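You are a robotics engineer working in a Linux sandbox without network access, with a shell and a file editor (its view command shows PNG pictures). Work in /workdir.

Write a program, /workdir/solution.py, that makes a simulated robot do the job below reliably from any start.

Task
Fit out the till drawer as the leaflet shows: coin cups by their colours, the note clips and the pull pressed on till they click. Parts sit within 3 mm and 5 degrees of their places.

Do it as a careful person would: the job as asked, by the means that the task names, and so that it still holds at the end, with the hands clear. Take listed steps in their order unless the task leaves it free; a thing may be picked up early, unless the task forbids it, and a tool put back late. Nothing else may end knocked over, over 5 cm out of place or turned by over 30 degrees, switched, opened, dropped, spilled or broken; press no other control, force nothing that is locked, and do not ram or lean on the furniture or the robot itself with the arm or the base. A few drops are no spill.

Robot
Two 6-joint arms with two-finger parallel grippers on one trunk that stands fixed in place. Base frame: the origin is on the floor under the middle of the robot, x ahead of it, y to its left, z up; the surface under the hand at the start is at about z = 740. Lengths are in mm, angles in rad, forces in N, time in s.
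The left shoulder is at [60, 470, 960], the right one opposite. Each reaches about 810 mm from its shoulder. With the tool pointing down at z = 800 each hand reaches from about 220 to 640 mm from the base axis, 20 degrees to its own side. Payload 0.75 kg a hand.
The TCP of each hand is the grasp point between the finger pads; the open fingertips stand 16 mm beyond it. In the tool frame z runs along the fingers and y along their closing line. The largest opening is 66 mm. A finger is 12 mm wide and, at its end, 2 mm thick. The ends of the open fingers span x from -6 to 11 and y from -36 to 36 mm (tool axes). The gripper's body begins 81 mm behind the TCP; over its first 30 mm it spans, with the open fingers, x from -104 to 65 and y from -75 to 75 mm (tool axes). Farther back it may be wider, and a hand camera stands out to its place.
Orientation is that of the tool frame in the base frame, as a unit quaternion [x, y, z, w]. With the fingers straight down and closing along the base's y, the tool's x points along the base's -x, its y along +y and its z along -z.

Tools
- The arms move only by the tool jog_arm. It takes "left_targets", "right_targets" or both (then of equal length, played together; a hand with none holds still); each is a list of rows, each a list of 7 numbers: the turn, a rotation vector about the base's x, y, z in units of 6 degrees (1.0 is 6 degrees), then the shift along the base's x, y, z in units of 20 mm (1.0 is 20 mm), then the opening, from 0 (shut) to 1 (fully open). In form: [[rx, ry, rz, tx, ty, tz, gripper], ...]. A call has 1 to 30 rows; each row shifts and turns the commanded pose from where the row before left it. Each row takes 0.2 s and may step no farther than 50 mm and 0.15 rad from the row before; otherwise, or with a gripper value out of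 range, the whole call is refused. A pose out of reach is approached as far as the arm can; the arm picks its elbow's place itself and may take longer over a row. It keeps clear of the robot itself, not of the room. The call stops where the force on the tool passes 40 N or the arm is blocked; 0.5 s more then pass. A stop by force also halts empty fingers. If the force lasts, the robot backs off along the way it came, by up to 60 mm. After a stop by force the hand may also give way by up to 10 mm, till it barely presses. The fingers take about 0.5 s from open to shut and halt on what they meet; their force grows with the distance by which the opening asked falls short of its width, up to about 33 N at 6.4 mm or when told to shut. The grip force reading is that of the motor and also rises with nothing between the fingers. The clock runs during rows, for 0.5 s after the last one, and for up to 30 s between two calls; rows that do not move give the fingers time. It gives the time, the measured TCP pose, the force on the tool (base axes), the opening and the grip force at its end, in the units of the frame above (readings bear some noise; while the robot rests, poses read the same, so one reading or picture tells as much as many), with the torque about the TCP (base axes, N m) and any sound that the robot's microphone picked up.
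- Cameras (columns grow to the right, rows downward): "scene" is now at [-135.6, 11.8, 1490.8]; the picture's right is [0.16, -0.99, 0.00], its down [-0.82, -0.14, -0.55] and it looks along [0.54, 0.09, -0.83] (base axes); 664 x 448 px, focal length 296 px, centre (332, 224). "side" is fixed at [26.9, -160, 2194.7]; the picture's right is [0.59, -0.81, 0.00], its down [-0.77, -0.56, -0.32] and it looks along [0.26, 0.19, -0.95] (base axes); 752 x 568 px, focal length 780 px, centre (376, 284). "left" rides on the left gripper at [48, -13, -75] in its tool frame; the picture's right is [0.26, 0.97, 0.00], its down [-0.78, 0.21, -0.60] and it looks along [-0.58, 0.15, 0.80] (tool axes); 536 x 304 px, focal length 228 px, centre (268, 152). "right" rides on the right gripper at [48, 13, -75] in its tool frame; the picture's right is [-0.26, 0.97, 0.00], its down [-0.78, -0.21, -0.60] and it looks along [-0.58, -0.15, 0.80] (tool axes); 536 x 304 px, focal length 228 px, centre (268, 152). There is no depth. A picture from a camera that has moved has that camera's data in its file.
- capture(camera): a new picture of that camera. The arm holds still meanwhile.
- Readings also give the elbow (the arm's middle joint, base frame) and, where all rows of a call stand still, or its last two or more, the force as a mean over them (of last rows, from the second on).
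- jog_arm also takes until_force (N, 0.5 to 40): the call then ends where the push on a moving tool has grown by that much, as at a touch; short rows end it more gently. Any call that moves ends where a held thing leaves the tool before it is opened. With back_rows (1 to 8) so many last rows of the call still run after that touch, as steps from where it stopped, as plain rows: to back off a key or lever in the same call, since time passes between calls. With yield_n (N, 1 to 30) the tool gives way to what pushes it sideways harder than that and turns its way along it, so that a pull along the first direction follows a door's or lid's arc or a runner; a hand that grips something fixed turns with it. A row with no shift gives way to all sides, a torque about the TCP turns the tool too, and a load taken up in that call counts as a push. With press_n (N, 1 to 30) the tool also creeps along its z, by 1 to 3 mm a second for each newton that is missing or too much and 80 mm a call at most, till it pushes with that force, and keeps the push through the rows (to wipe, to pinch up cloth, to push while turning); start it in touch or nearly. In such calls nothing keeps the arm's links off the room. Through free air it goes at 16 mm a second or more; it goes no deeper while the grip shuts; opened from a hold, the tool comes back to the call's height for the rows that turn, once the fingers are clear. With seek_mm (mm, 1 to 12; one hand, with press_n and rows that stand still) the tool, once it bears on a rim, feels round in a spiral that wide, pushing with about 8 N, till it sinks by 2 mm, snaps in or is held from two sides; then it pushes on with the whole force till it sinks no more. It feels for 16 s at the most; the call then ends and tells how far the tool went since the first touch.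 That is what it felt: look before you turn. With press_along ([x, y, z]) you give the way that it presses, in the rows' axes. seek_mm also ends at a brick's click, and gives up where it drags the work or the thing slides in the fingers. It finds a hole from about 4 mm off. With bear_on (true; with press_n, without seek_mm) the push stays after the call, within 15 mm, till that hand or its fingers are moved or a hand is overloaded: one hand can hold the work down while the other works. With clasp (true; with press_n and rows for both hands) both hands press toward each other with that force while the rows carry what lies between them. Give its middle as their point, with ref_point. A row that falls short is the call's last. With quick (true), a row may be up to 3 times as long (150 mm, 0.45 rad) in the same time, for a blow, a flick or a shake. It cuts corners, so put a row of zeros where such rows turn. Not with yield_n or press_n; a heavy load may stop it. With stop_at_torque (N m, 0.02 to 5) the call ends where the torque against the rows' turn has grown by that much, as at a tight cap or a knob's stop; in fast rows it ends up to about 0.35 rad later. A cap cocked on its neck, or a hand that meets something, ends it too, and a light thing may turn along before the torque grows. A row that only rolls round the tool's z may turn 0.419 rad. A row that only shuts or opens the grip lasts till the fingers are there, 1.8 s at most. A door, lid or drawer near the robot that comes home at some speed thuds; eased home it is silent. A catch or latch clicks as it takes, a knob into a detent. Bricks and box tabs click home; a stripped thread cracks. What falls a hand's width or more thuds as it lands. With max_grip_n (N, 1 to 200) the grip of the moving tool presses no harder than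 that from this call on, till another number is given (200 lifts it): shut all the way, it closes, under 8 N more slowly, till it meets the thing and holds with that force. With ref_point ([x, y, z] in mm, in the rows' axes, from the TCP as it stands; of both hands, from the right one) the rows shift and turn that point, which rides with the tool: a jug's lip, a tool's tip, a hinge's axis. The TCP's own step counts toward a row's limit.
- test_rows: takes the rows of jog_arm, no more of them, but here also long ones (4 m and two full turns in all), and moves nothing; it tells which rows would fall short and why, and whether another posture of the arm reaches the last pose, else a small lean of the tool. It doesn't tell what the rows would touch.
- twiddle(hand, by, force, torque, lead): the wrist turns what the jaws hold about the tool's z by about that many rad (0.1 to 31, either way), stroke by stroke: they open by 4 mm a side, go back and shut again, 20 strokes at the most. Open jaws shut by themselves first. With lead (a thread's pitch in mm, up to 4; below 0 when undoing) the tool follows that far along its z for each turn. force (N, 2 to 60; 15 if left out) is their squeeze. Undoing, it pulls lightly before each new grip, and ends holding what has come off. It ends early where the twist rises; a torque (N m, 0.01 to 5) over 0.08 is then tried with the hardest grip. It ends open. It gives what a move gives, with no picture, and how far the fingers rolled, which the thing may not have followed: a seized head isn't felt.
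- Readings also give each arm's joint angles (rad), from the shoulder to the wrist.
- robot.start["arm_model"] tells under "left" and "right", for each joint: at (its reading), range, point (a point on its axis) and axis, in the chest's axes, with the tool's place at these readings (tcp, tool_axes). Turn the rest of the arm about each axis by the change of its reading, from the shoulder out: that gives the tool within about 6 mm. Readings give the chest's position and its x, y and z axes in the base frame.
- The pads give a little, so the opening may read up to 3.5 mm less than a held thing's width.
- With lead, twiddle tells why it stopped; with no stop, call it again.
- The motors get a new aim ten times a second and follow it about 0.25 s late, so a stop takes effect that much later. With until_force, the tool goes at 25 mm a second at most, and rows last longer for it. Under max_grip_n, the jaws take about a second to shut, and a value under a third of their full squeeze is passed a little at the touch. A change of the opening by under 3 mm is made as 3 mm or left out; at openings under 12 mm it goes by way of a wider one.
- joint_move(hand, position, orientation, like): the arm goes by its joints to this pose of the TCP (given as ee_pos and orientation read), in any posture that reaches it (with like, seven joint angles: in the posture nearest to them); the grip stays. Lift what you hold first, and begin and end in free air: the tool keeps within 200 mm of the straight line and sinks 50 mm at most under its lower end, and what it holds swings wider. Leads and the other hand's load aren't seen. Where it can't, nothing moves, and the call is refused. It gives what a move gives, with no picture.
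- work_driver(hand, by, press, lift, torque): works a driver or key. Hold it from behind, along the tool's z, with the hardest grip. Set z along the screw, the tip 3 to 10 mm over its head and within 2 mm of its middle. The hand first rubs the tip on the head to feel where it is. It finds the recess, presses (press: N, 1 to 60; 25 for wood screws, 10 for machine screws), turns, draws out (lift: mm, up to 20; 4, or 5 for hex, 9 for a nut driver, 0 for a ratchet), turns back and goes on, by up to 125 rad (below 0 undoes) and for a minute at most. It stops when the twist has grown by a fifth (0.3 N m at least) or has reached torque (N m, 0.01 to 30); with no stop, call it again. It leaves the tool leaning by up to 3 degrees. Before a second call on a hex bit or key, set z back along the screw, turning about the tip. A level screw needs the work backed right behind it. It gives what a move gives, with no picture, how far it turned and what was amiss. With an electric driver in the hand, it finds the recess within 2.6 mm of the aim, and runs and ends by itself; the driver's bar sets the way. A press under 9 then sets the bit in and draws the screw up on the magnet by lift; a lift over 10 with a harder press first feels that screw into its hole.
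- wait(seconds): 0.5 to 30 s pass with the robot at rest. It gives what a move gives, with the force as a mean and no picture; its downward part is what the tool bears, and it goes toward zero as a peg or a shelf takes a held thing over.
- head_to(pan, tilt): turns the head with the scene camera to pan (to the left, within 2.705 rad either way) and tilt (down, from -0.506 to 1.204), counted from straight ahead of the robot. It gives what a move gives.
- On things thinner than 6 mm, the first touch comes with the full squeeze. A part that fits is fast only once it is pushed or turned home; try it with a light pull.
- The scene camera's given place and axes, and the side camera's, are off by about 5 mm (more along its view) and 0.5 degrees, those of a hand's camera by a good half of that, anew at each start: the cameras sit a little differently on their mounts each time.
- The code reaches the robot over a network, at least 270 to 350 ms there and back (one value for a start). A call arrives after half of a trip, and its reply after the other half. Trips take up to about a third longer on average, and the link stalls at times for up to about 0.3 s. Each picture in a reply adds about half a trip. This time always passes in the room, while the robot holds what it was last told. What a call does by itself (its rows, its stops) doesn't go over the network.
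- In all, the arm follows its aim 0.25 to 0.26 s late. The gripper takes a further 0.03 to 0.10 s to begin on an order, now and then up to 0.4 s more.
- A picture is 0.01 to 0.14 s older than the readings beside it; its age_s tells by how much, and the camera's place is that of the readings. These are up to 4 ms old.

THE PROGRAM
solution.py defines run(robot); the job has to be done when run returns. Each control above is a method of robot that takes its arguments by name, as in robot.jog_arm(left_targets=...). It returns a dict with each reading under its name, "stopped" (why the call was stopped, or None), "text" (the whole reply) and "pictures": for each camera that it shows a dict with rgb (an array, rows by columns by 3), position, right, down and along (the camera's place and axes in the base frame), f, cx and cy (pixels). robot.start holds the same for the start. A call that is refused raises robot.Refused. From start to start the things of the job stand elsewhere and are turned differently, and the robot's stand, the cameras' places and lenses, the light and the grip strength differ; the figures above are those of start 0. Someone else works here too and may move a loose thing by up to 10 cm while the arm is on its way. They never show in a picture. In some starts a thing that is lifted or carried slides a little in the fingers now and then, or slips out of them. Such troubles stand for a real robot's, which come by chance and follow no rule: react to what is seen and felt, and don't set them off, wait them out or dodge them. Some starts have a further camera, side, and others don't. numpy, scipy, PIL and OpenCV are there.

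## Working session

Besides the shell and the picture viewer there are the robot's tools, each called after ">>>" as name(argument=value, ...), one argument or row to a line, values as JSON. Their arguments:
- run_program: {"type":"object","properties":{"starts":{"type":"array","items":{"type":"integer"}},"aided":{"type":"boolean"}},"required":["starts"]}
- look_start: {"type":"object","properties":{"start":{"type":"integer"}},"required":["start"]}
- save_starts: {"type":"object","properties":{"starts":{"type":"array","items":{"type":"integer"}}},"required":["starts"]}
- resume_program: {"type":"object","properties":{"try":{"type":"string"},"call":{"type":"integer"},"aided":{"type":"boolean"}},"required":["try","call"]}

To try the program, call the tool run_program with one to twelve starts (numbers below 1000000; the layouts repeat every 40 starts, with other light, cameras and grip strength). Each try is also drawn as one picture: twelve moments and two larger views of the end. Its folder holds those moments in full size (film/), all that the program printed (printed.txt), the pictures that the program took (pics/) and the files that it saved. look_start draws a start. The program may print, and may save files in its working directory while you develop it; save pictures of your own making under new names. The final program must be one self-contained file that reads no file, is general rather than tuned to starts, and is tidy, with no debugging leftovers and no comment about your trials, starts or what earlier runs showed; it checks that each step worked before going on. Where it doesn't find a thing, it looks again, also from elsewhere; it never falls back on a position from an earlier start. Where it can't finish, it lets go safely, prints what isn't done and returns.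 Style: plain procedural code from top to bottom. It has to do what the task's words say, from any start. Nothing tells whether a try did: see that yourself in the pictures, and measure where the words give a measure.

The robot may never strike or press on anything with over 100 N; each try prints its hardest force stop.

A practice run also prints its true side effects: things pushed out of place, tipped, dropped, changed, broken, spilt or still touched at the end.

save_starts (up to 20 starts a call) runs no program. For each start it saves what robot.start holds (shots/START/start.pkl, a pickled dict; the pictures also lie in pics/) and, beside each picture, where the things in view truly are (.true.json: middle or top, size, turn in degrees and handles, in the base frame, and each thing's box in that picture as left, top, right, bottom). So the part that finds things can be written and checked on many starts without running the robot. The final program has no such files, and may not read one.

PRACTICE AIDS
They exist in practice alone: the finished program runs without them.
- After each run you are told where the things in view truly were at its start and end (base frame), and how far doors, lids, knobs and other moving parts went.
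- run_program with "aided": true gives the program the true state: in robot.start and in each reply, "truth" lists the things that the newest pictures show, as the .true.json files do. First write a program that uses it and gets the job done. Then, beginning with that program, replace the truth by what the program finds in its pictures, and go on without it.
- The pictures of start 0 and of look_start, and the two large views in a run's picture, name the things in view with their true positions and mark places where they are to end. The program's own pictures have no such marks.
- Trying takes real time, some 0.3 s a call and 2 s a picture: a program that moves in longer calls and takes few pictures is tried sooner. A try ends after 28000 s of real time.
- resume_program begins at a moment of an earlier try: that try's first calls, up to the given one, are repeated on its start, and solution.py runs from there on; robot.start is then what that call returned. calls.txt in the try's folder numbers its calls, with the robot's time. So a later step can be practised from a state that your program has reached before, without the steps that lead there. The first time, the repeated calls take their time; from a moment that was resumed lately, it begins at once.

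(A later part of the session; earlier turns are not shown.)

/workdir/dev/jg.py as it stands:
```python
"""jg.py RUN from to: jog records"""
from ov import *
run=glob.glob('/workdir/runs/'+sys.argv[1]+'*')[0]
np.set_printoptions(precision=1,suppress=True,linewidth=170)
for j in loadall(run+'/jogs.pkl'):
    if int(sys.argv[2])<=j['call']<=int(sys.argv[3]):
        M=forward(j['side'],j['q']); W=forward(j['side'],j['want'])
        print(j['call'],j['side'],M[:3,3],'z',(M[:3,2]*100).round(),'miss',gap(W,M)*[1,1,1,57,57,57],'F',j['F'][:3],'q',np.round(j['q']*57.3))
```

```bash
cd /workdir/dev && python3 st.py 053_start175 6 | cut -c1-700;  grep "RESULT red\|truth after \(till\|coin\)" ../runs/053_start175/trace.txt | awk '$1>530' | cut -c1-110; python3 jg.py 053_start175 519 535 | cut -c1-160; python3 jg.py 053_start175 565 578 | cut -c1-160
```

```text
175 6 @499 L49 a3 30/31 15/15 1/1 R(0/2) L49 44/50 a3 30/31 16/17 4/5 R(-0/4) L49 41/49 53/59 a2 31/31 25/25 17/17 6/6 R(-0/2) R(0/1) L49 43/48 a2 30/31 17/17 3/4 R(1/3) L49 43/49 a4 31/32 17/17 3/3 R(0/1) L49 46/53 a3 30/30 17/18 3/4 R(-1/2) L49 41/48 52/58 a3 31/32 17/18 5/5 R(-0/1) L49 42/48 a1 29/30 16/16 2/4 R(1/5) L49 43/48 a3 30/31 16/17 3/3
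540 1153 RESULT red cup True False [ 0.77 -1.19  0.17] [ 2.02 -0.47  1.59]
540 1153     truth after till drawer box [10.1  0.7  0. ] 97.0 0
540 1153     truth after coin cup [9.7 0.7 1. ] -82.0 0
583 1242 RESULT red cup True False [-0.72 -2.5  -0.38] [3.79 0.36 4.14]
583 1242     truth after till drawer box [10.2  0.4  0. ] 97.0 0
583 1242     truth after coin cup [11.  -0.4  1.9] -81.0 0
633 1347 RESULT red cup True False [-0.28 -0.6  -0.4 ] [1.17 1.27 2.26]
633 1347     truth after till drawer box [9.7 0.6 0. ] 97.0 0
633 1347     truth after coin cup [9.8 0.4 1. ] -83.0 0
648 1376 RESULT red cup True False [ 1.77 -1.32  0.33] [3.53 0.54 1.24]
648 1376     truth after till drawer box [ 9.9 -0.4  0. ] 97.0 0
648 1376     truth after coin cup [10.5 -0.3  0.9] -81.0 0
690 1462 RESULT red cup True False [ 1.27 -0.56  0.51] [ 4.6  -0.06  3.45]
690 1462     truth after till drawer box [9.3 0.7 0. ] 97.0 0
690 1462     truth after coin cup [10.  -0.9  2.1] -82.0 0
735 1549 RESULT red cup True False [ 0.5  -0.98  0.37] [3.2  0.59 0.78]
735 1549     truth after till drawer box [9.4 0.3 0. ] 97.0 0
735 1549     truth after coin cup [10.   0.6  0.7] -85.0 0
779 1637 RESULT red cup True False [ 2.1  -0.76 -0.75] [4.36 0.59 1.99]
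779 1637     truth after till drawer box [9.8 0.2 0. ] 97.0 0
779 1637     truth after coin cup [10.7 -0.5  0.7] -83.0 0
824 1721 RESULT red cup True False [ 1.73 -1.36 -0.4 ] [ 3.36 -0.08  0.96]
824 1721     truth after till drawer box [9.9 0.  0. ] 97.0 0
824 1721     truth after coin cup [10.5 -0.2  0.4] -83.0 0
863 1798 RESULT red cup True False [ 4.24 -1.8   1.15] [5.95 0.6  5.18]
863 1798     truth after till drawer box [9.4 0.2 0. ] 97.0 0
863 1798     truth after coin cup [10.8  1.6  3.2] -83.0 0
521 1 [460.5  -3.7 820.3] z [  3. -44. -90.] miss [-0.9 -0.1 -2.6 -0.1  0.1  0.1] F [ 3.  -3.5  0.5] q [ 44.  51.  59.  22.  52. 128.]
522 1 [460.   -4.3 819.4] z [  3. -44. -90.] miss [-1.5 -0.1 -0.5 -0.2  0.2 -0. ] F [-7.2  6.3  1.1] q [ 44.  51.  59.  22.  52. 128.]
524 1 [459.4  -4.1 817.2] z [  3. -41. -91.] miss [-2.1  0.  -1.6  0.1  0.  -0.2] F [-6.3  7.1  0.3] q [ 45.  52.  57.  20.  54. 130.]
526 1 [461.4  -3.7 804.9] z [  2. -41. -91.] miss [-0.5  3.  -4.1  0.3  0.5  0.2] F [-0.4  1.1  1.9] q [ 45.  53.  57.  20.  53. 130.]
527 1 [461.5  -6.8 804.5] z [  3. -41. -91.] miss [-0.5  0.7 -1.5  0.1  0.2  0.1] F [-6.3  7.1  1.3] q [ 45.  54.  56.  20.  53. 130.]
529 1 [462.1  -8.1 796. ] z [  3. -42. -91.] miss [ 0.5  1.6 -1.8  0.3 -0.   0.1] F [ 1.  -0.5  2.7] q [ 45.  55.  57.  21.  51. 129.]
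530 1 [462.3  -8.5 789.9] z [  3. -42. -91.] miss [ 0.6  1.3 -1.   0.1  0.2  0.4] F [-0.3  1.   2.8] q [ 45.  55.  57.  21.  51. 129.]
533 1 [460.2  -7.  792.9] z [  2. -41. -91.] miss [-1.6  1.7 -8.4  0.7  0.5 -0.1] F [-0.2 -0.5 -2.9] q [ 45.  55.  56.  21.  52. 129.]
534 1 [459.7  -6.8 851.6] z [  2. -42. -91.] miss [-0.8  0.   1.  -0.3 -0.  -0.2] F [ 1.  -1.4 -2.9] q [ 45.  50.  55.  19.  58. 132.]
565 1 [460.4  -5.1 820.6] z [  3. -49. -87.] miss [-0.3  0.3 -0.7 -0.1  0.6  0.2] F [-5.7  5.9  1.3] q [ 44.  50.  62.  26.  49. 123.]
567 1 [460.2  -4.8 819. ] z [  4. -48. -88.] miss [-0.6  0.9 -1.4 -0.2 -0.   0. ] F [-5.9  6.2  1.3] q [ 44.  50.  62.  25.  49. 124.]
569 1 [463.1  -6.4 809. ] z [  4. -47. -88.] miss [ 1.9  1.9 -1.4  0.2  0.2  0.5] F [-3.7  3.7  0.8] q [ 44.  52.  60.  25.  49. 125.]
570 1 [462.9  -7.3 807. ] z [  3. -47. -88.] miss [ 1.6  1.7 -0.5  0.1  0.3  0.3] F [-5.6  6.4  0.9] q [ 44.  52.  60.  25.  49. 125.]
572 1 [463.4  -9.1 798.5] z [  4. -49. -87.] miss [ 2.1  1.8 -0.7  0.1  0.2  0.5] F [-0.5  1.9  3.3] q [ 44.  53.  61.  26.  47. 123.]
573 1 [463.2  -9.1 794.4] z [  4. -49. -87.] miss [ 1.9  1.9  2.2 -0.   0.   0.4] F [-1.5  5.2  6. ] q [ 44.  53.  61.  27.  46. 123.]
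576 1 [460.9  -7.5 796.8] z [  3. -48. -88.] miss [-1.7  1.5 -6.3  0.5  0.4 -0.1] F [ 3.5 -4.  -2. ] q [ 44.  53.  61.  26.  47. 123.]
577 1 [461.4  -7.3 853.3] z [  2. -48. -88.] miss [ 0.2 -0.1 -1.1 -0.1  0.4 -0.1] F [ 0.1  0.4 -3.8] q [ 44.  48.  59.  24.  54. 127.]
```

```bash
cd /workdir; wc -l src/*.py; cat src/15_seat.py
```

```text
    20 src/01_head.py
    93 src/02_geom.py
   112 src/03_solid.py
    89 src/04_shapes.py
   124 src/05_state.py
   170 src/06_edges.py
   220 src/07_find.py
   113 src/08_reach.py
   212 src/09_move.py
   320 src/10_look.py
   108 src/11_kinds.py
   124 src/12_plan.py
   230 src/13_handle.py
   199 src/14_box.py
   341 src/15_seat.py
   171 src/16_job.py
  2646 total
# ---------------------------------------------------------------- seating a part

# Where a part does not go in, the aim is moved by so many mm across its way.
SIDE_STEPS = 1.6 * np.array([(0, 0), (0, 0), (0, 1), (0, -1), (1, 0), (-1, 0)])


def way_in(place):
    return pose(world.box)[:3, :3] @ place.way


def on_the_way(place, short):
    """Where the part is to be, counted from its place, when it is that far short of it."""
    return place.aim - short * place.way - max(short - place.bend, 0) * place.wall / 4


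def aim_doubt(part, place):
    """How unsure the part's place is against the box; along the way in, that counts less."""
    return corner_doubt(part, relation(part, world.box)[1], (np.eye(3) - .45 * np.outer(place.way, place.way)) @ place.M[:3, :3])


def misfit(part, place):
    """The frame, in the box's axes at the place, by which the part is off it."""
    frames = inv(shift(*place.M[:3, 3])) @ inv(pose(world.box)) @ pose(part) @ part.kind.alike
    frames[:, :3, :3] = frames[:, :3, :3] @ place.M[:3, :3].T
    return frames[np.trace(frames, 0, 1, 2).argmax()]


def miss(part, place):
    """How far the part's corners are from where they belong, in the box's axes."""
    corners = part.shape.corners.reshape(-1, 3) @ place.M[:3, :3].T
    return apply(misfit(part, place), corners) - corners


def height(part, place):
    """How far the part's proudest corner still has to go."""
    return -(miss(part, place) @ place.way).min()


def astray(part, place):
    """How far the part's worst corner is out of line with its way in."""
    off = miss(part, place)
    return np.abs((off - on_the_way(place, -(off @ place.way).mean())) * (1 - np.abs(place.way))).max()


def is_adrift(part, place):
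    """Whether the first cup of a pair stands so far off its wall that the second has no room."""
    return place.mate is None and miss(part, place).mean(0) @ place.wall < -1.3


def watch(arm):
    """Looks at the held part with its own hand's camera, and with the other hand's if that has come to watch."""
    see_box(arm.camera, arm.held)
    if not other(arm).parked and other(arm).opening:
        look(other(arm).camera, arm.held)
        check_box()


def measure(arm, place, afresh):
    """Looks from more places, till it is well known how the held part lies over the box."""
    part, way = arm.held, way_in(place)
    watch(arm)
    for n in range(3):
        dev_note('doubt', aim_doubt(part, place))  # dev
        if aim_doubt(part, place) < .65 and part.seen and world.box.seen and (n or not afresh):
            break
        arm.sweep = [way * (place.kind.entry + 12), way * -30]
        try:
            inspect(part, world.box)
        finally:
            arm.sweep = ()
        check_box()


def tool_for(part, place, short):
    """The tool frame that puts the held part that far short of its place."""
    frames = pose(world.box) @ shift(*on_the_way(place, short)) @ place.M @ part.kind.alike
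    return frames[np.einsum('nij,ij->n', frames[:, :3, :3], pose(part)[:3, :3]).argmax()] @ inv(part.M)


def line_up(arm, place):
    """Brings the held part in line with its place, just short of it."""
    for n in range(7):
        settle(arm, tool_for(arm.held, place, place.kind.entry + 3), way_in(place), max(1 / (n + 1), .3))
        watch(arm) if n < 2 else see_box(arm.camera)
        dev_note('aim', miss(arm.held, place).min(0), miss(arm.held, place).max(0))  # dev
        if astray(arm.held, place) < .7 + .2 * n:
            break
    dev_truth('before')  # dev


def is_past(arm, place, level):
    """Whether the held part, which has been in touch with its place, has gone in beyond that level."""
    part = arm.held
    loosen(part, spread_of((1, 0, 1), (0, 2, 0)), arm.M @ shift(*PAD))
    loosen(world.box, spread_of((1, 1 + 3 * place.way[Y], 0), (0, 0, .3)), pose(world.box))
    dev_note('pressed', height(part, place), DEV.last.get(arm.name + '_wrist_force'))  # dev
    watch(arm)
    dev_note('height', miss(part, place).min(0), miss(part, place).max(0))  # dev
    dev_truth('pressed')  # dev
    return height(part, place) < level or clicked(place)


def is_guided(arm, place):
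    return is_past(arm, place, place.kind.guided)


def clicked(place):
    return place.kind.snaps and world.clicks > place.clicks


def weave(arm, place, level, ways):
    """Goes a little past a level, slowly and weaving by three twists, so that each end of the part finds its way."""
    part, steps, goal = arm.held, np.arange(56), pose(world.box) @ shift(*place.M[:3, 3])
    waves = np.minimum(1, steps[::-1, None] / 6) * np.sin(np.outer(steps, [1.05, .65, .4]))
    frames = between(tool_for(part, place, level + 2), tool_for(part, place, level - 6), len(steps))
    jog(arm, backward(arm.side, goal @ [frame_of(twist) for twist in waves @ ways] @ inv(goal) @ frames), 0)
    slide(arm, tool_for(part, place, level - 9), 2.5, learning=0)


def interlock(arm, place):
    """Weaves where the part meets the dividers or its notch, wider each time, till it goes on."""
    level, ways = place.kind.crossing
    past = height(arm.held, place) < level - 2.5 or clicked(place)
    for width in (2.5, 3.5, 4.5):
        if not past:
            slide(arm, tool_for(arm.held, place, level + 4), 3, learning=0)
            weave(arm, place, level, width * np.array(ways))
            past = is_past(arm, place, level - 2.5)
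    return past


def squeeze(arm, place):
    """The hands press toward each other, harder each time, till the held part clicks."""
    way = way_in(place)
    for force in range(12, 37, 4):
        if arm.held and not clicked(place):
            dev_note('MARK', 'P%d' % force)  # dev
            try:
                send(shove(arm, force * (way - [0, 0, .12])), shove(other(arm), force * (-.9 * way - [0, 0, .18])))
            except Trouble as trouble:
                complain(trouble)


def press_against_hand(arm, place):
    """Presses the held part home while the other hand holds the box. A part that does not click is drawn back out."""
    helper, part = other(arm), arm.held
    costs = holding_costs(helper, *bodies_of(arm))
    if costs.min() == np.inf:
        return False
    try:
        grip_box(helper, back_wall_grasps()[0][costs.argmin()], 10)
        squeeze(arm, place)
    except Trouble as trouble:
        complain(trouble)
    if arm.held and not clicked(place):
        slide(arm, shift(*-16 * way_in(place)) @ arm.M, 4, learning=0)
    release_box([helper] * (helper.opening < 66))
    if not arm.held:
        raise Trouble('the %s is lost' % part.name)
    return is_guided(arm, place) and clicked(place)


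def insert(arm, place, again):
    """Takes the lined-up part in. One that is caught at its entry would turn in the fingers, and so is not pressed."""
    kind, way, place.clicks = place.kind, way_in(place), world.clicks
    sideways, turn = np.eye(3, 6)[place.way == 0], np.r_[0, 0, 0, place.way] / kind.shape.radius
    for level in (kind.entry, kind.entry - 5):
        weave(arm, place, level, np.vstack([sideways * (1.2 + .5 * again), turn * again]))
        guided = is_guided(arm, place)
        if guided or height(arm.held, place) > kind.entry - 3:
            break
    if not guided or kind.crossing and not interlock(arm, place):
        return False
    if place.wall.any():
        slide(arm, tool_for(arm.held, place, 9), 3, learning=0)
        slide(arm, tool_for(arm.held, place, 2), 3, learning=0)
        return is_past(arm, place, 12)
    if not kind.push:
        return not kind.snaps or clicked(place) or press_against_hand(arm, place)
    press(arm, way, 12, kind.entry)
    guided = is_guided(arm, place)
    if guided and kind.snaps and not clicked(place):
        press(arm, way, kind.push, 10)
        dev_note('pushed', DEV.last.get(arm.name + '_wrist_force'))  # dev
    press(arm, way, 1, 0)
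    return guided


def expect_in(place, part, proud):
    """Takes the part to be in the place, and to stand out of it by up to that much."""
    place.part = part
    home = pose(world.box) @ shift(*place.M[:3, 3]) @ inv(misfit(part, place)) @ shift(*-place.M[:3, 3]) @ inv(pose(world.box)) @ pose(part)
    put(part, world.box, shift(*-proud / 2 * way_in(place)) @ home, *seated_spread(place, max(proud / 2, 1)))


def leave_in(arm, place):
    """Lets go of the part in its place, and looks at it from above."""
    part = arm.held
    let_go(arm, 5)
    expect_in(place, part, max(height(part, place), 0) if part.kind.push else 3)
    lift(arm, 12)
    lift(arm, HOVER - 12)
    set_fingers(arm, 66)
    see_box(arm.camera, part)


def comes_free(arm, step):
    """Shifts the held part away from the box. If it sticks, so that the box comes along, both are put back."""
    start = arm.M
    slide(arm, shift(*step) @ start, 8, learning=0)
    if look(arm.camera) is not False or not other(arm).parked and look(other(arm).camera):
        learn_sag(arm, 1)
        return True
    dev_note('MARK', 'STUCK')  # dev
    slide(arm, start, 6, learning=0)
    loosen(world.box, *leeway(world.box))
    return False


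def draw_out(arm, place):
    """Takes the held part back out of its place. False if it sticks there."""
    part, entry = arm.held, place.kind.entry
    for _ in range(3):
        if not comes_free(arm, -way_in(place) * (entry + 12 + (miss(part, place) @ place.way).max())):
            break
        is_guided(arm, place)
        if (miss(part, place) @ place.way).max() < -entry - 2:
            return True
    return False


def join_front():
    """From now on the front counts as a piece of the box, so that its edges and holes tell where the box is."""
    place = next(place for place in world.places if place.kind.name == 'front')
    offset = np.r_[np.clip(place.part.M[X, 3], -1.2, 1.2), place.M[1:3, 3]]
    world.box.shape, place.part.M = joined(world.box.kind.shape, place.kind.shape, offset), shift(*offset)
    world.places[-1].beyond = offset * [1, 0, 0]


def seat(arm, place, turn):
    """Brings the held part over its place and tries till it goes in. If it does not, it is set down to be taken anew."""
    part, entry = arm.held, place.kind.entry
    if place.way[Y]:
        join_front()
    park(other(arm))
    travel(arm, shift(z=max(HOVER + (entry + 14) * place.way[Z], 15)) @ goal_of(place, entry + 14) @ turn @ inv(part.M))
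    check_held(arm)
    for attempt, step in enumerate(SIDE_STEPS):
        place.aim = place.beyond + step @ np.eye(3)[place.way == 0]
        slide(arm, tool_for(part, place, entry + 12), 8)
        measure(arm, place, attempt)
        line_up(arm, place)
        if attempt and direct_costs(arm, place).min() == np.inf:
            break
        if insert(arm, place, attempt > 0) or not draw_out(arm, place):
            return leave_in(arm, place)
        if place.mate:
            place.mate.done, place.mate.part.seen = False, None
            raise Trouble('the %s does not go in beside its mate' % part.name)
        if part.kind.holder:
            part.leads = np.minimum(part.leads, 2)
    complain('the %s does not go in' % part.name)
    lift(arm)
    put_away(arm)


def poke(place, force):
    """Presses with shut fingertips where the part stands proudest."""
    part, choices = place.part, []
    leans = [spin(Z, turn) @ spin(X, a) @ spin(Y, np.pi + b) @ shift(*-TIP)
             for turn in (0, np.pi) for a in np.linspace(-.8, .8, 9) for b in np.linspace(-.8, .8, 9)]
    M = shift(*place.M[:3, 3]) @ misfit(part, place) @ place.M @ shift(*-place.M[:3, :3].T @ place.M[:3, 3])
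    for point, yaw in part.kind.pokes:
        frames = shift(*apply(M, np.array(point))) @ spin(Z, yaw + twist_of(place.M)[5]) @ leans
        for arm in world.arms:
            costs = stance_cost(arm, shift(z=5) @ pose(world.box) @ frames, 0, bodies_on_table()) - apply(M, np.array(point))[Z]
            choices.append((costs.min() + arm.parked, arm, frames[costs.argmin()]))
    cost, arm, frame = min(choices, key=lambda choice: choice[0])
    if cost == np.inf:
        raise Trouble('the %s cannot be pressed' % part.name)
    park(other(arm))
    travel(arm, shift(z=40) @ pose(world.box) @ frame)
    see_box(arm.camera)
    set_fingers(arm, 0)
    slide(arm, shift(z=6) @ pose(world.box) @ frame)
    settle(arm, shift(z=4) @ pose(world.box) @ frame, place.way, 1)
    way = bearing(arm, place.way) if part.kind.snaps else place.way
    press(arm, way, force, height(part, place) + 20)
    dev_note('pushed', DEV.last.get(arm.name + '_wrist_force'))  # dev
    press(arm, way, 1, 0)
    lift(arm)
    set_fingers(arm, 66)
    expect_in(place, part, max(height(part, place), 0))
    see_box(arm.camera, part)


def pinch(place):
    """Squeezes the pull against the front."""
    grasps = np.array([shift(x, FRONT_SLOT - 12, FLOOR + 26) @ spin(Y, np.pi + lean) @ spin(Z, turn) @ shift(*-PAD)
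                       for x in (-13, 13) for lean in (-.5, -.25, 0, .25, .5) for turn in (0, np.pi)])
    costs = np.array([stance_cost(arm, pose(world.box) @ grasps, 50, bodies_on_table()) for arm in world.arms])
    if costs.min() == np.inf:
        raise Trouble('the pull cannot be pressed')
    side, index = np.unravel_index((costs + rng.random(costs.shape)).argmin(), costs.shape)
    arm = world.arms[side]
    park(other(arm))
    grip_box(arm, grasps[index], 37)
    send(standing(arm, 4))
    release_box([arm])
    expect_in(place, place.part, 0)
    see_box(arm.camera, place.part)


def finish(place):
    """Checks the part in its place and presses it home where it is not. False if it has to come out again."""
    part = place.part
    for n in range(4):
        if not clicked(place) and (not part.seen or is_adrift(part, place) or height(part, place) > 1.8 + 2 * part.kind.snaps):
            loosen(part, *seated_spread(place, 2))
            seen = any([inspect(part), inspect(part)])
            check_box()
            if not seen:
                lose(part)
                break
        dev_note('RESULT', part.name, part.seen, clicked(place), miss(part, place).min(0), miss(part, place).max(0))  # dev
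        dev_truth('after')  # dev
        askew = is_adrift(part, place) or np.ptp(miss(part, place) @ place.way) > min(20, part.shape.radius / 3)
        if not clicked(place) and (askew or n == 3 and height(part, place) > 2.7):
            put(part, None, pose(part), spread_of(1.5, 1))
            break
        if clicked(place) or not part.kind.snaps and height(part, place) < 1.8 + .4 * n:
            return True
        if n == 3:
            print('No click was heard, but the %s is fully down after three more presses.' % part.name)
            return True
        if place.way[Y]:
            pinch(place)
        else:
            poke(place, max(part.kind.push, 6) + 2 + 2 * n)
    place.part = None
    return False
```

```bash
cd /workdir; cat src/16_job.py
```

```text
# ---------------------------------------------------------------- the job

def set_up(robot):
    vars(world).update(robot=robot, clicks=0, begun=False, overhang=0, unsought=False, last_trouble=None)
    world.upper_arm = solid([block(-30, 85, -35, 35, -20, 330)], 'black', 14)
    world.forearm = solid([block(-30, 30, -35, 35, -30, 320)], 'black', 10)
    world.arms = [add_arm('left', 1, robot.start), add_arm('right', -1, robot.start)]
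    world.box_room = solid([block(-175, 175, -170, 140, 0, 60)], 'birch', 40)
    add_node('platform', None, np.eye(4), spread_of(0, 0), solid([block(-300, PLATFORM, -650, 650, 700, PLATFORM_TOP)], 'black', 40))
    world.kinds = make_kinds()
    world.places = list_places()
    world.box, *world.fixtures = (add_thing(world.kinds[name]) for name in ('box', 'leaflet', 'rail', 'rack'))
    world.parts = [add_thing(place.kind) for place in world.places]
    for name in {part.name for part in world.parts}:
        study(world.kinds[name])
    for arm in world.arms:
        joint_move(arm, parking(arm))
        arm.parked = True
    robot.head_to(pan=.05, tilt=.93)
    world.scene = add_node('scene', None, np.eye(4), spread_of((5, 5, 8), .5))
    world.scene.M = camera_frame(snap(world.scene))
    world.first_cov, world.first_frames = world.cov.copy(), [node.M for node in world.nodes]


def forget_all():
    """Goes back to what was known before the first look."""
    world.cov = world.first_cov.copy()
    for node, M in zip(world.nodes, world.first_frames):
        node.M = M
    for arm in world.arms:
        arm.offset, arm.slack = np.zeros((2, 6))
        imagine(arm)


def calibrate():
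    """Learns the errors of joints and cameras from looks at the box. That holds only if the box has stood still meanwhile."""
    box, scene = world.box, world.scene
    first_view = inv(pose(scene)) @ pose(box)
    for arm in world.arms:
        look(arm.camera)
        for distance in (280, 240, 200, 180, 180, 180):
            go_and_see(pose(box)[:3, 3] + [*rng.normal(size=2) * 30, 25], [box], [arm], distance, distance / 5)
            look(arm.camera, box)
        dev_note('offsets', arm.name, arm.offset / DEG, np.sqrt(np.diag(world.cov)[arm.slot]) / DEG)  # dev
        park(arm)
        snap(scene)
        fit = match(scene, box, pose(scene) @ first_view, box.kind.leeway / 4)
        dev_fit(scene, box, fit, 'still')  # dev
        if quality(fit) < box.kind.fair or np.abs(apply(frame_of(fit.twist), RIM) - RIM).max() > 2.5:
            raise Trouble('the box has been moved')


def survey():
    """Finds the things."""
    for arm in world.arms:
        park(arm)
    forget_all()
    snap(world.scene)
    outline_table(world.scene)
    detect(world.scene, [world.box, *world.fixtures])
    detect(world.scene, [part for part in world.parts if part.kind.plain])
    if world.box.M is None:
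        raise Trouble('the box was not found')
    calibrate()
    for fixture in world.fixtures[1:]:
        if known(fixture):
            explore(pose(fixture)[:3, 3])
    take_stock()
    world.begun, world.overhang = True, 60
    dev_survey()  # dev
    return True


def recover():
    """Gets the hands up and away from whatever they were at."""
    for arm in world.arms:
        if arm.M[Z, Z] < -.4 and arm.M[Z, 3] < TABLE + 100:
            if not arm.held and arm.opening < arm.width:
                set_fingers(arm, arm.width + 10)
            lift(arm, TABLE + 125 - arm.M[Z, 3])


def try_to(step, *details):
    """Takes a step and gives its outcome. Where there is trouble, it says so and gets the hands clear."""
    for action in (lambda: step(*details), recover, recover):
        try:
            return action()
        except Trouble as trouble:
            complain(trouble)


def fetch(place, whim):
    """Takes up a loose part that suits the place, once the box is in reach and clear of strays. Gives the arm that holds it, or None."""
    parts = strays() or [part for part in loose_parts() if part.kind is place.kind]
    if not parts:
        world.unsought = True
        raise Trouble('no %s is to be found' % place.kind.name)
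    for part in parts:
        if part.kind is place.kind and certainty(part) > 3 and height(part, place) < 2.5 and np.abs(miss(part, place)).max() < 5 and not is_adrift(part, place):
            return expect_in(place, part, 2)
        if part.misses > 2:
            return make_room(part, world.places[place.number:])
        if part.kind is not place.kind:
            return move_aside(part, [(world.box_room, pose(world.box))])
    onward, awkward = onward_costs(place), reach_costs(pose(world.box)[None], place, 0)[0] > 5
    if not strays() and (onward.min() == np.inf or awkward and place.box_tries <= whim):
        bring_box(world.places[place.number:])
        place.box_tries += 1
        return None
    part, arm, index, extra = best_pick(parts, onward, whim)
    if not take(part, arm, index, extra):
        return None
    if astray(part, place) < 8 and height(part, place) < place.kind.entry + 2 and not draw_out(arm, place):
        return leave_in(arm, place)
    take_up(arm)
    return arm


def advance(place, whim):
    """Does the next thing that brings a part nearer to the place. True once the part is home."""
    find_lost()
    if place.part is None:
        arm = next((arm for arm in world.arms if arm.held), None) or fetch(place, whim)
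        if arm is None:
            return False
        part = arm.held
        if part.kind is not place.kind or strays():
            return put_away(arm)
        costs = direct_costs(arm, place)
        dev_note('direct', costs)  # dev
        if change_grip(arm, place, costs.min() - 2):
            return False
        if costs.min() == np.inf:
            return put_away(arm)
        seat(arm, place, place.kind.alike[costs.argmin()])
    return place.part is not None and finish(place)


def next_place():
    return next((place for place in world.places if not place.done), None)


def work_on(place):
    place.done = try_to(advance, place, place.tries // 5)
    place.tries += 1


def rest_arms():
    if known(world.box):
        empty_hands()
    for arm in world.arms:
        park(arm)
    return True


def do_job():
    if not any(try_to(survey) for _ in range(5)):
        return
    any(try_to(bring_box, world.places) is not None for _ in range(3))
    while (place := next_place()) and place.tries < 35:
        work_on(place)
    if known(world.box) and over_table(apply(pose(world.box), RIM)).min() < -15:
        any(try_to(bring_box, []) is not None for _ in range(3))


def run(robot):
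    set_up(robot)
    do_job()
    any(try_to(rest_arms) for _ in range(3))
    left_over = [place.kind.name for place in world.places if not place.done]
    print('Not done: ' + ', '.join(left_over) if left_over else 'The till drawer is fitted out.')
```

```bash
cd /workdir; cat src/09_move.py src/11_kinds.py
```

```text
# ---------------------------------------------------------------- moving the arms

# For each joint: by how many rad friction holds it back, and how many N mm a rad of lag gives.
FRICTION, STIFFNESS = np.array([5, 10.5, 6, 2.5, 2.5, 3.5]) / 1000, np.array([90, 200, 200, 55, 108, 30]) * 1000


class Trouble(Exception):
    """Something did not go as it should."""


def complain(trouble):
    dev_note('TROUBLE', trouble)  # dev
    if str(trouble) != world.last_trouble:
        print('Trouble:', trouble)
    world.last_trouble = str(trouble)


def lose(thing):
    """Forgets where a thing is."""
    thing.last, arm = pose(thing), arm_of(thing)
    thing.parent, thing.M, world.unsought = None, None, True
    if arm:
        arm.held = None


def start_anew(arm):
    """Counts from where the arm stands, as the aim of its motors is no longer known."""
    arm.want, arm.aim, arm.synced = arm.q, arm.q + arm.sag + FRICTION * arm.way, False


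def send(*moves, **options):
    """Plays rows; each move is (arm, rows)."""
    count = max(len(rows) for _, rows in moves)
    try:
        reply = world.robot.jog_arm(**{arm.name + '_targets': rows + standing(arm, count - len(rows))[1] for arm, rows in moves}, **options)
    except world.robot.Refused as refusal:
        reply = dict(stopped=str(refusal))
    else:
        take_readings(reply)
    short = 'out of reach' in reply.get('text', '')
    far_off = short and any(norm(gap(arm.M, wanted(arm))[:3]) > 15 for arm, _ in moves)
    for arm, _ in moves:
        if reply['stopped'] or short or 'press_n' in options:
            start_anew(arm)
    for arm in world.arms:
        if arm.held and arm.width < arm.held.width - 1.5:
            lose(arm.held)
            raise Trouble('a part slipped out of the fingers')
    if (reply['stopped'] or far_off) and 'press_n' not in options:
        raise Trouble(reply['stopped'] or 'a hand cannot reach that far')


def rows_to(arm, aims):
    """The rows that give the joints these aims, one after the other."""
    frames, rows = forward(arm.side, np.transpose([arm.aim, *aims])), []
    for twist in map(gap, frames, frames[1:]):
        count = int(max(norm(twist[:3]) / 49, norm(twist[3:]) / .148)) + 1
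        rows += count * [[*twist[3:] / count / (6 * DEG), *twist[:3] / count / 20, arm.opening / 66]]
    arm.aim, arm.parked = aims[-1], False
    return rows


def rows_along(arm, path):
    """The rows that lead the joints through a path. Their aims run ahead by what friction and weight take from them."""
    aims = []
    for q in path - arm.offset - arm.slack:
        arm.way, arm.want = np.clip(arm.way + (q - arm.want) / .0005, -1, 1), q
        aims.append(q + arm.sag + FRICTION * arm.way)
    return rows_to(arm, aims)


def pad_levers(arm):
    return joint_twists(arm.side, arm.q, apply(forward(arm.side, arm.q), PAD))[:3]


def shove(arm, force):
    """The move that lets a tool, where it is held up, bear with a force for a moment."""
    step = force @ pad_levers(arm) / STIFFNESS
    return arm, rows_to(arm, arm.aim + np.outer([.33, .67, 1, 1, 1, .67, .33, 0], step))


def bearing(arm, way):
    """The direction in which the soft arm must be led, where its tool is held up, to bear straight along the way."""
    return unit(pad_levers(arm) @ (way @ pad_levers(arm) / STIFFNESS))


def learn_sag(arm, share):
    """Takes that share of the joints' miss for sag."""
    missed = share * (arm.want - arm.q)
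    arm.want, arm.sag = arm.want - missed, arm.sag + missed


def jog(arm, path, learning=1., **options):
    """Goes through a path of the joints."""
    rows = rows_along(arm, path)
    for k in range(0, len(rows), 30):
        send((arm, rows[k:k + 30]), **options)
    dev_jog(arm, not learning)  # dev
    learn_sag(arm, learning)


def standing(arm, count=1):
    return arm, count * [[0] * 6 + [arm.opening / 66]]


def set_fingers(arm, opening, **options):
    arm.opening = min(opening, 66.)
    send(standing(arm), **options)


def press(arm, way, force, reach):
    """Goes on along a direction, by that many mm or so, till the tool pushes with the force."""
    ahead = forward(arm.side, backward(arm.side, shift(*20 * way) @ arm.M) - arm.offset - arm.slack)
    way = unit(gap(forward(arm.side, arm.q), ahead)[:3])
    send(standing(arm, min(30, 8 + int(reach / 3))), press_n=force, press_along=way.tolist())


def paced(side, path, pace):
    """Cuts a path into rows of about that many mm, with a gentle start and end."""
    frames = forward(side, path.T)
    done = np.cumsum([0] + [max(norm(twist[:3]), 300 * norm(twist[3:]), 1e-6) for twist in map(gap, frames, frames[1:])])
    steps = np.r_[.5, np.ones(int(done[-1] / pace)), .5]
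    return np.transpose([np.interp(np.cumsum(steps) / steps.sum() * done[-1], done, q) for q in path.T])


def between(start, goal, count=12):
    twist, shares = gap(start, goal), np.linspace(0, 1, count)[:, None]
    frames = np.tile(start, (count, 1, 1))
    frames[:, :3, :3] = Rotation.from_rotvec(shares * twist[3:]).as_matrix() @ start[:3, :3]
    frames[:, :3, 3] += shares * twist[:3]
    return frames


def wanted(arm):
    """The tool frame that was last asked for; in free air, the one that was reached."""
    return forward(arm.side, arm.want + arm.offset + arm.slack)


def slide(arm, M, pace=12, **options):
    """Leads the tool straight to a frame."""
    path = backward(arm.side, between(wanted(arm), M))
    if np.abs(np.diff(path, axis=0)).max() > .4:
        raise Trouble('the wrist would have to turn over')
    jog(arm, paced(arm.side, np.clip(path, JOINT_LOW - .1, JOINT_HIGH + .1), pace), **options)


def settle(arm, M, way, learning):
    """Draws back and comes to a tool frame along a direction, so that each joint has taken up its friction."""
    if norm(gap(arm.M, M) * [1, 1, 1, 150, 150, 150]) > 80:
        raise Trouble('the hand is too far from where it should be')
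    q = backward(arm.side, M)
    back = backward(arm.side, shift(*-14 * way) @ M) - q
    back = np.copysign(np.maximum(np.abs(back), [.012, .022, .018, .016, .016, .02]), back)
    jog(arm, q + np.outer([1, *np.linspace(1, 0, 8)], back), learning)


def lift(arm, height=HOVER):
    slide(arm, shift(z=height) @ arm.M, 15)


def keeps_over_table(arm, path):
    """Whether a held part comes no nearer to the table's edge on the way than it has to."""
    inside = over_table((forward(arm.side, path.T) @ arm.held.M)[:, :3, 3]) if arm.held else [np.inf]
    return min(inside) > min(inside[0], inside[-1], 100) - 8


def route(arm, goal):
    """A path of the joints that keeps clear of everything."""
    start = backward(arm.side, arm.M)
    ends = arm_room(arm, np.array([start, goal]))
    for attempt in range(60):
        stops = [start, goal]
        if attempt:
            rise = shift(*rng.normal(size=2) * 2 * attempt, rng.uniform(15, 40 + 12 * min(attempt, 16)))
            first, last = (backward(arm.side, rise @ forward(arm.side, q)) for q in stops)
            middle = (first + last) / 2 + rng.normal(size=6) * min(.015 * attempt, .5)
            stops[1:1] = np.clip([first, middle, last], np.maximum(JOINT_LOW, [-9, -9, .65, -9, -9, -9]), JOINT_HIGH)
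        path = np.vstack([np.linspace(a, b, 10) for a, b in zip(stops, stops[1:])])
        probes = paced(arm.side, path, 25)
        ahead = 25 * np.arange(len(probes))
        needed = np.minimum(20, np.minimum(ends[0] + .1 * ahead, ends[1] + .1 * ahead[::-1]) - 2)
        if (attempt > 30 or keeps_over_table(arm, path)) and (arm_room(arm, probes) > needed).all():
            return path
    raise Trouble('no clear way for the %s arm' % arm.name)


def joint_move(arm, M):
    """After this, the aim that the motors follow is known."""
    aim, before = backward(arm.side, M), arm.q
    try:
        take_readings(world.robot.joint_move(hand=arm.name, position=M[:3, 3].tolist(), like=np.insert(aim, 2, 0).tolist(),
                                             orientation=Rotation.from_matrix(M[:3, :3]).as_quat().tolist()))
    except world.robot.Refused:
        return
    arm.aim, arm.want, arm.way, arm.synced = aim, arm.q, np.clip((arm.q - before) / .005, -1, 1), True
    arm.sag = arm.aim - arm.q - FRICTION * arm.way


def travel(arm, M):
    if not arm.synced:
        joint_move(arm, shift(z=8) @ forward(arm.side, arm.q))
    jog(arm, paced(arm.side, route(arm, backward(arm.side, M)), 32 if arm.held else 42))


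def parking(arm):
    return shift(330, 560 * arm.side, 1000) @ spin(Z, 30 * DEG * arm.side) @ spin(Y, np.pi)


def park(arm):
    if not arm.parked:
        travel(arm, parking(arm))
        arm.parked = True
# ---------------------------------------------------------------- the kinds of things, and how a hand can hold them

PAD, TIP = np.array([2.3, 0, 11]), np.array([2.6, 0, 16])
PASSING, SETTING_DOWN, HOPELESS, RUN_UP = 6., 6., 40., 27.


def grasps_on(shape, sites):
    """All ways to pinch a shape. A site is (point between the pads, closing direction, width, cost)."""
    rows = []
    for point, across, width, cost in sites:
        base = shift(*point)
        base[:3, :3] = Rotation.align_vectors([across], [[0, 1, 0]])[0].as_matrix()
        rows += [(base @ spin(Y, lean) @ spin(Z, turn) @ shift(*-PAD), width, cost)
                 for lean in np.arange(0, 360, 15) * DEG for turn in (0, np.pi)]
    frames, widths, costs = map(np.array, zip(*rows))
    clear = np.all([hand_room(arm, frames, widths + 2, [(shape, np.eye(4))], 2, -np.inf) > .5 for arm in world.arms], 0)
    return Record(frames=frames[clear], widths=widths[clear], costs=costs[clear])


def make_kind(name, shape, sites=(), turns=(np.eye(4),), landings=(), alike=(), unlike=(), **more):
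    """turns: the ways it can be set on the table, the usual ones first. landings: more ways in which it may end a fall.
    homes: the frames it can have in its holder. crossing: how high it meets a second edge, and the twists to weave by there.
    Turned by a frame in alike it is the same; by one in unlike it only looks much the same."""
    traits = dict(usual=1, plain=True, force=200, holder=None, least=16, sure=.42, fair=.38, push=12, crossing=None, snaps=False,
                  yaws=(-np.pi, np.pi), leeway=spread_of((6, 6, .5), (.4, .4, min(8, 300 / shape.radius))))
    return Record(name=name, shape=shape, grasps=grasps_on(shape, sites) if sites else None, unlike=unlike,
                  rests=[resting(shape, turn) for turn in turns], landings=[resting(shape, turn) for turn in landings],
                  alike=np.array([np.eye(4), *alike]), **{**traits, **more})


def make_kinds():
    ex, ey, ez = np.eye(3)
    upright, half = [np.eye(4)], [spin(axis, np.pi) for axis in (X, Y, Z)]
    flat, aside = ([spin(axis, s * np.pi / 2) for s in (-1, 1)] for axis in (X, Y))

    swing = [(0, .5, 0, 0, 0, 0), (.65, 0, 0, 0, 0, 1 / 160), (.2, 0, 0, 0, 0, 0)]
    sway = [(.45, 0, 0, 0, 0, 0), (0, .5, 0, 0, 0, 0), (0, 0, 0, 0, 0, .003)]

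    def board(name, shape, spots, turns, **more):
        _, thick, tall = shape.high - shape.low
        sites = [((x, 0, s * (tall / 2 - 9)), ey, round(thick), (x / 70) ** 2) for x in spots for s in (-1, 1)]
        sites += [((x, s * (5 - thick / 4), 0), ez, tall, 2 + (x / 70) ** 2) for x in spots for s in (-1, 1)]
        homes = np.array([shift(0, y, 4 + tall / 2) @ turn for y in np.arange(-170, 171, 2) for turn in upright + half[2:]])
        pokes = [((x, 0, tall / 2), np.pi / 2) for x in spots]
        return make_kind(name, shape, sites, turns, holder='rack', homes=homes, pokes=pokes,
                         leeway=spread_of((5, 5, 2), (1, 1, 2)), **more)

    walls = [((x, 111, 34), ey, 10, 0) for x in (-130, -88, -56, -16, 16, 56, 88, 130)] + [((0, 111, 40), ey, 10, 1)]
    walls += [((x, y, 44), ex, 11, 0) for x in (-146.5, 146.5) for y in (-91, -53, -5, 40, 85)]
    kinds = [make_kind('box', box_shape(), walls, least=60, fair=.47, leeway=spread_of((7, 7, .1), (.03, .03, 2))),
             make_kind('leaflet', leaflet_shape(), yaws=(-2.1, -1), sure=.35, leeway=spread_of((10, 10, .5), (.4, .6, 3))),
             make_kind('rack', rack_shape(), sure=.22), make_kind('rail', rail_shape(), sure=.35),
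             board('long divider', divider_shape(290, SHORT_SLOTS, 1, 'walnut'), (-96, -48, -18, 18, 48, 96), flat,
                   landings=upright + half[:1], alike=half[2:], unlike=half[:1], usual=0, entry=46, guided=40, push=0),
             board('short divider', divider_shape(208, (-87, -31), -1, 'birch'), (-59, -10, 20, 50, 78), flat,
                   landings=upright + half[:1], unlike=half, usual=0, entry=34, guided=30, crossing=(13, swing)),
             board('front', front_shape(), (-90, -45, 0, 45, 90), upright + flat, unlike=half[2:], entry=46, guided=40)]
    sites = [(np.multiply(point, s), *more) for s in (-1, 1) for point, *more in
             [((0, 0, 14.5), ey, 49, 0), ((0, 0, 13.5), ex, 32, .5), ((12, 0, 0), ey, 49, 2), ((0, 19, 0), ex, 32, 2),
              ((16, 0, 0), ey, 49, 4)]]
    pokes = [((0, 23 * s, 20), np.pi / 2) for s in (-1, 1)] + [((14.5 * s, 0, 20), 0) for s in (-1, 1)]
    kinds += [make_kind(colour + ' cup', cup_shape(colour), sites, upright + [flat[0], aside[0], half[0]], alike=half[2:],
                        unlike=half[:1], entry=40, guided=37, crossing=(26, sway), pokes=pokes, force=15, push=0, plain=colour != 'grey')
              for colour in ('red', 'yellow', 'grey')]
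    sites = [((0, 0, 14.3), ex, 20, 1.5), ((0, 0, 13.3), ey, 16.4, 0), ((0, 0, 16), ey, 16.4, 2),
             ((0, 0, -10.5), ey, 16.4, 4), ((0, 0, 6), ex, 20, 2), ((0, 5, 3), ez, 27, 4)]
    sites += [((0, y, z), across, width, 2) for y, z in [(-36, -8.3), (-60, -18.3)] for across, width in [(ex, 16.2), ((0, -.385, .923), 2.7)]]
    kinds.append(make_kind('note clip', clip_shape(), sites, aside + [spin(X, -12.5 * DEG), spin(X, 155 * DEG)], holder='rail',
                           homes=np.array([shift(x, 0, 27.3) @ turn for x in np.arange(-100, 101, 2) for turn in upright + half[2:]]),
                           landings=flat[:1], usual=2, plain=False, entry=10.5, guided=7.5, crossing=(7, sway),
                           pokes=[((0, 0, 16.5), yaw) for yaw in (0, np.pi / 2)], push=28, snaps=True))
    sites = [((x, -10, z), ey, 10, abs(x) / 10) for x in (-7, 0, 7) for z in (-6, 6)]
    sites += [((x, -7, 0), ez, 15.6, 2 + abs(x) / 20) for x in (-30, 0, 30)] + [((x, 4.5, 0), ex, 12, 3) for x in (-24, 24)]
    kinds.append(make_kind('pull', pull_shape(), sites, upright + flat[1:], alike=half[1:2], entry=8, guided=5, push=0, snaps=True))
    return {kind.name: kind for kind in kinds}


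def list_places():
    """The leaflet's steps: which kind of part goes where in the box, and along which way.
    Cups come in on a slant, down to a bend. That sets the first of two against its wall, and the second beside this mate.
    The pull leans out a little, which keeps the inner finger off the front."""
    ex, ey, ez = np.eye(3)
    places = []

    def add(name, M, way=-ez, wall=0 * ex, beyond=0 * ex, bend=0, mate=None):
        kind = world.kinds[name]
        setting = SETTING_DOWN + 3 * (1 - np.eye(2))[:, None] + 6 * (np.arange(len(kind.rests)) >= kind.usual)[:, None]
        places.append(Record(number=len(places), kind=kind, M=M, way=way, wall=wall, beyond=beyond, aim=beyond, bend=bend, mate=mate,
                             part=None, clicks=0, done=False, tries=0, box_tries=0, passing=np.full(2, PASSING), setting=setting))

    for y in LONG_SLOTS[::-1]:
        add('long divider', shift(0, y, FLOOR + 13))
    for x in SHORT_SLOTS:
        add('short divider', shift(x, 6, FLOOR + 13) @ spin(Z, np.pi / 2))
    add('front', shift(0, FRONT_SLOT, FLOOR + 23))
    for k, colour in enumerate(3 * ['red'] + 3 * ['yellow'] + 2 * ['grey']):
        side = -1 if k < 6 else 1
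        add(colour + ' cup', shift(NOTCHES[k // 2] + side * (16.5, -16.5)[k % 2], np.mean(LONG_SLOTS), FLOOR + 20),
            wall=side * ex, beyond=(2.3, .4)[k % 2] * side * ex, bend=(9, 28)[k % 2], mate=(None, places[-1])[k % 2])
    for x in NOTCHES:
        add('note clip', shift(x, 111, 36))
    add('pull', shift(0, FRONT_SLOT, FLOOR + 23) @ spin(X, 3 * DEG) @ shift(y=-13), ey)
    return places


def add_thing(kind):
    return add_node(kind.name, None, None, spread_of(0, 0), kind.shape, kind=kind, seen=None, last=None,
                    misses=0, inspected=False, leads=np.zeros(0))
```

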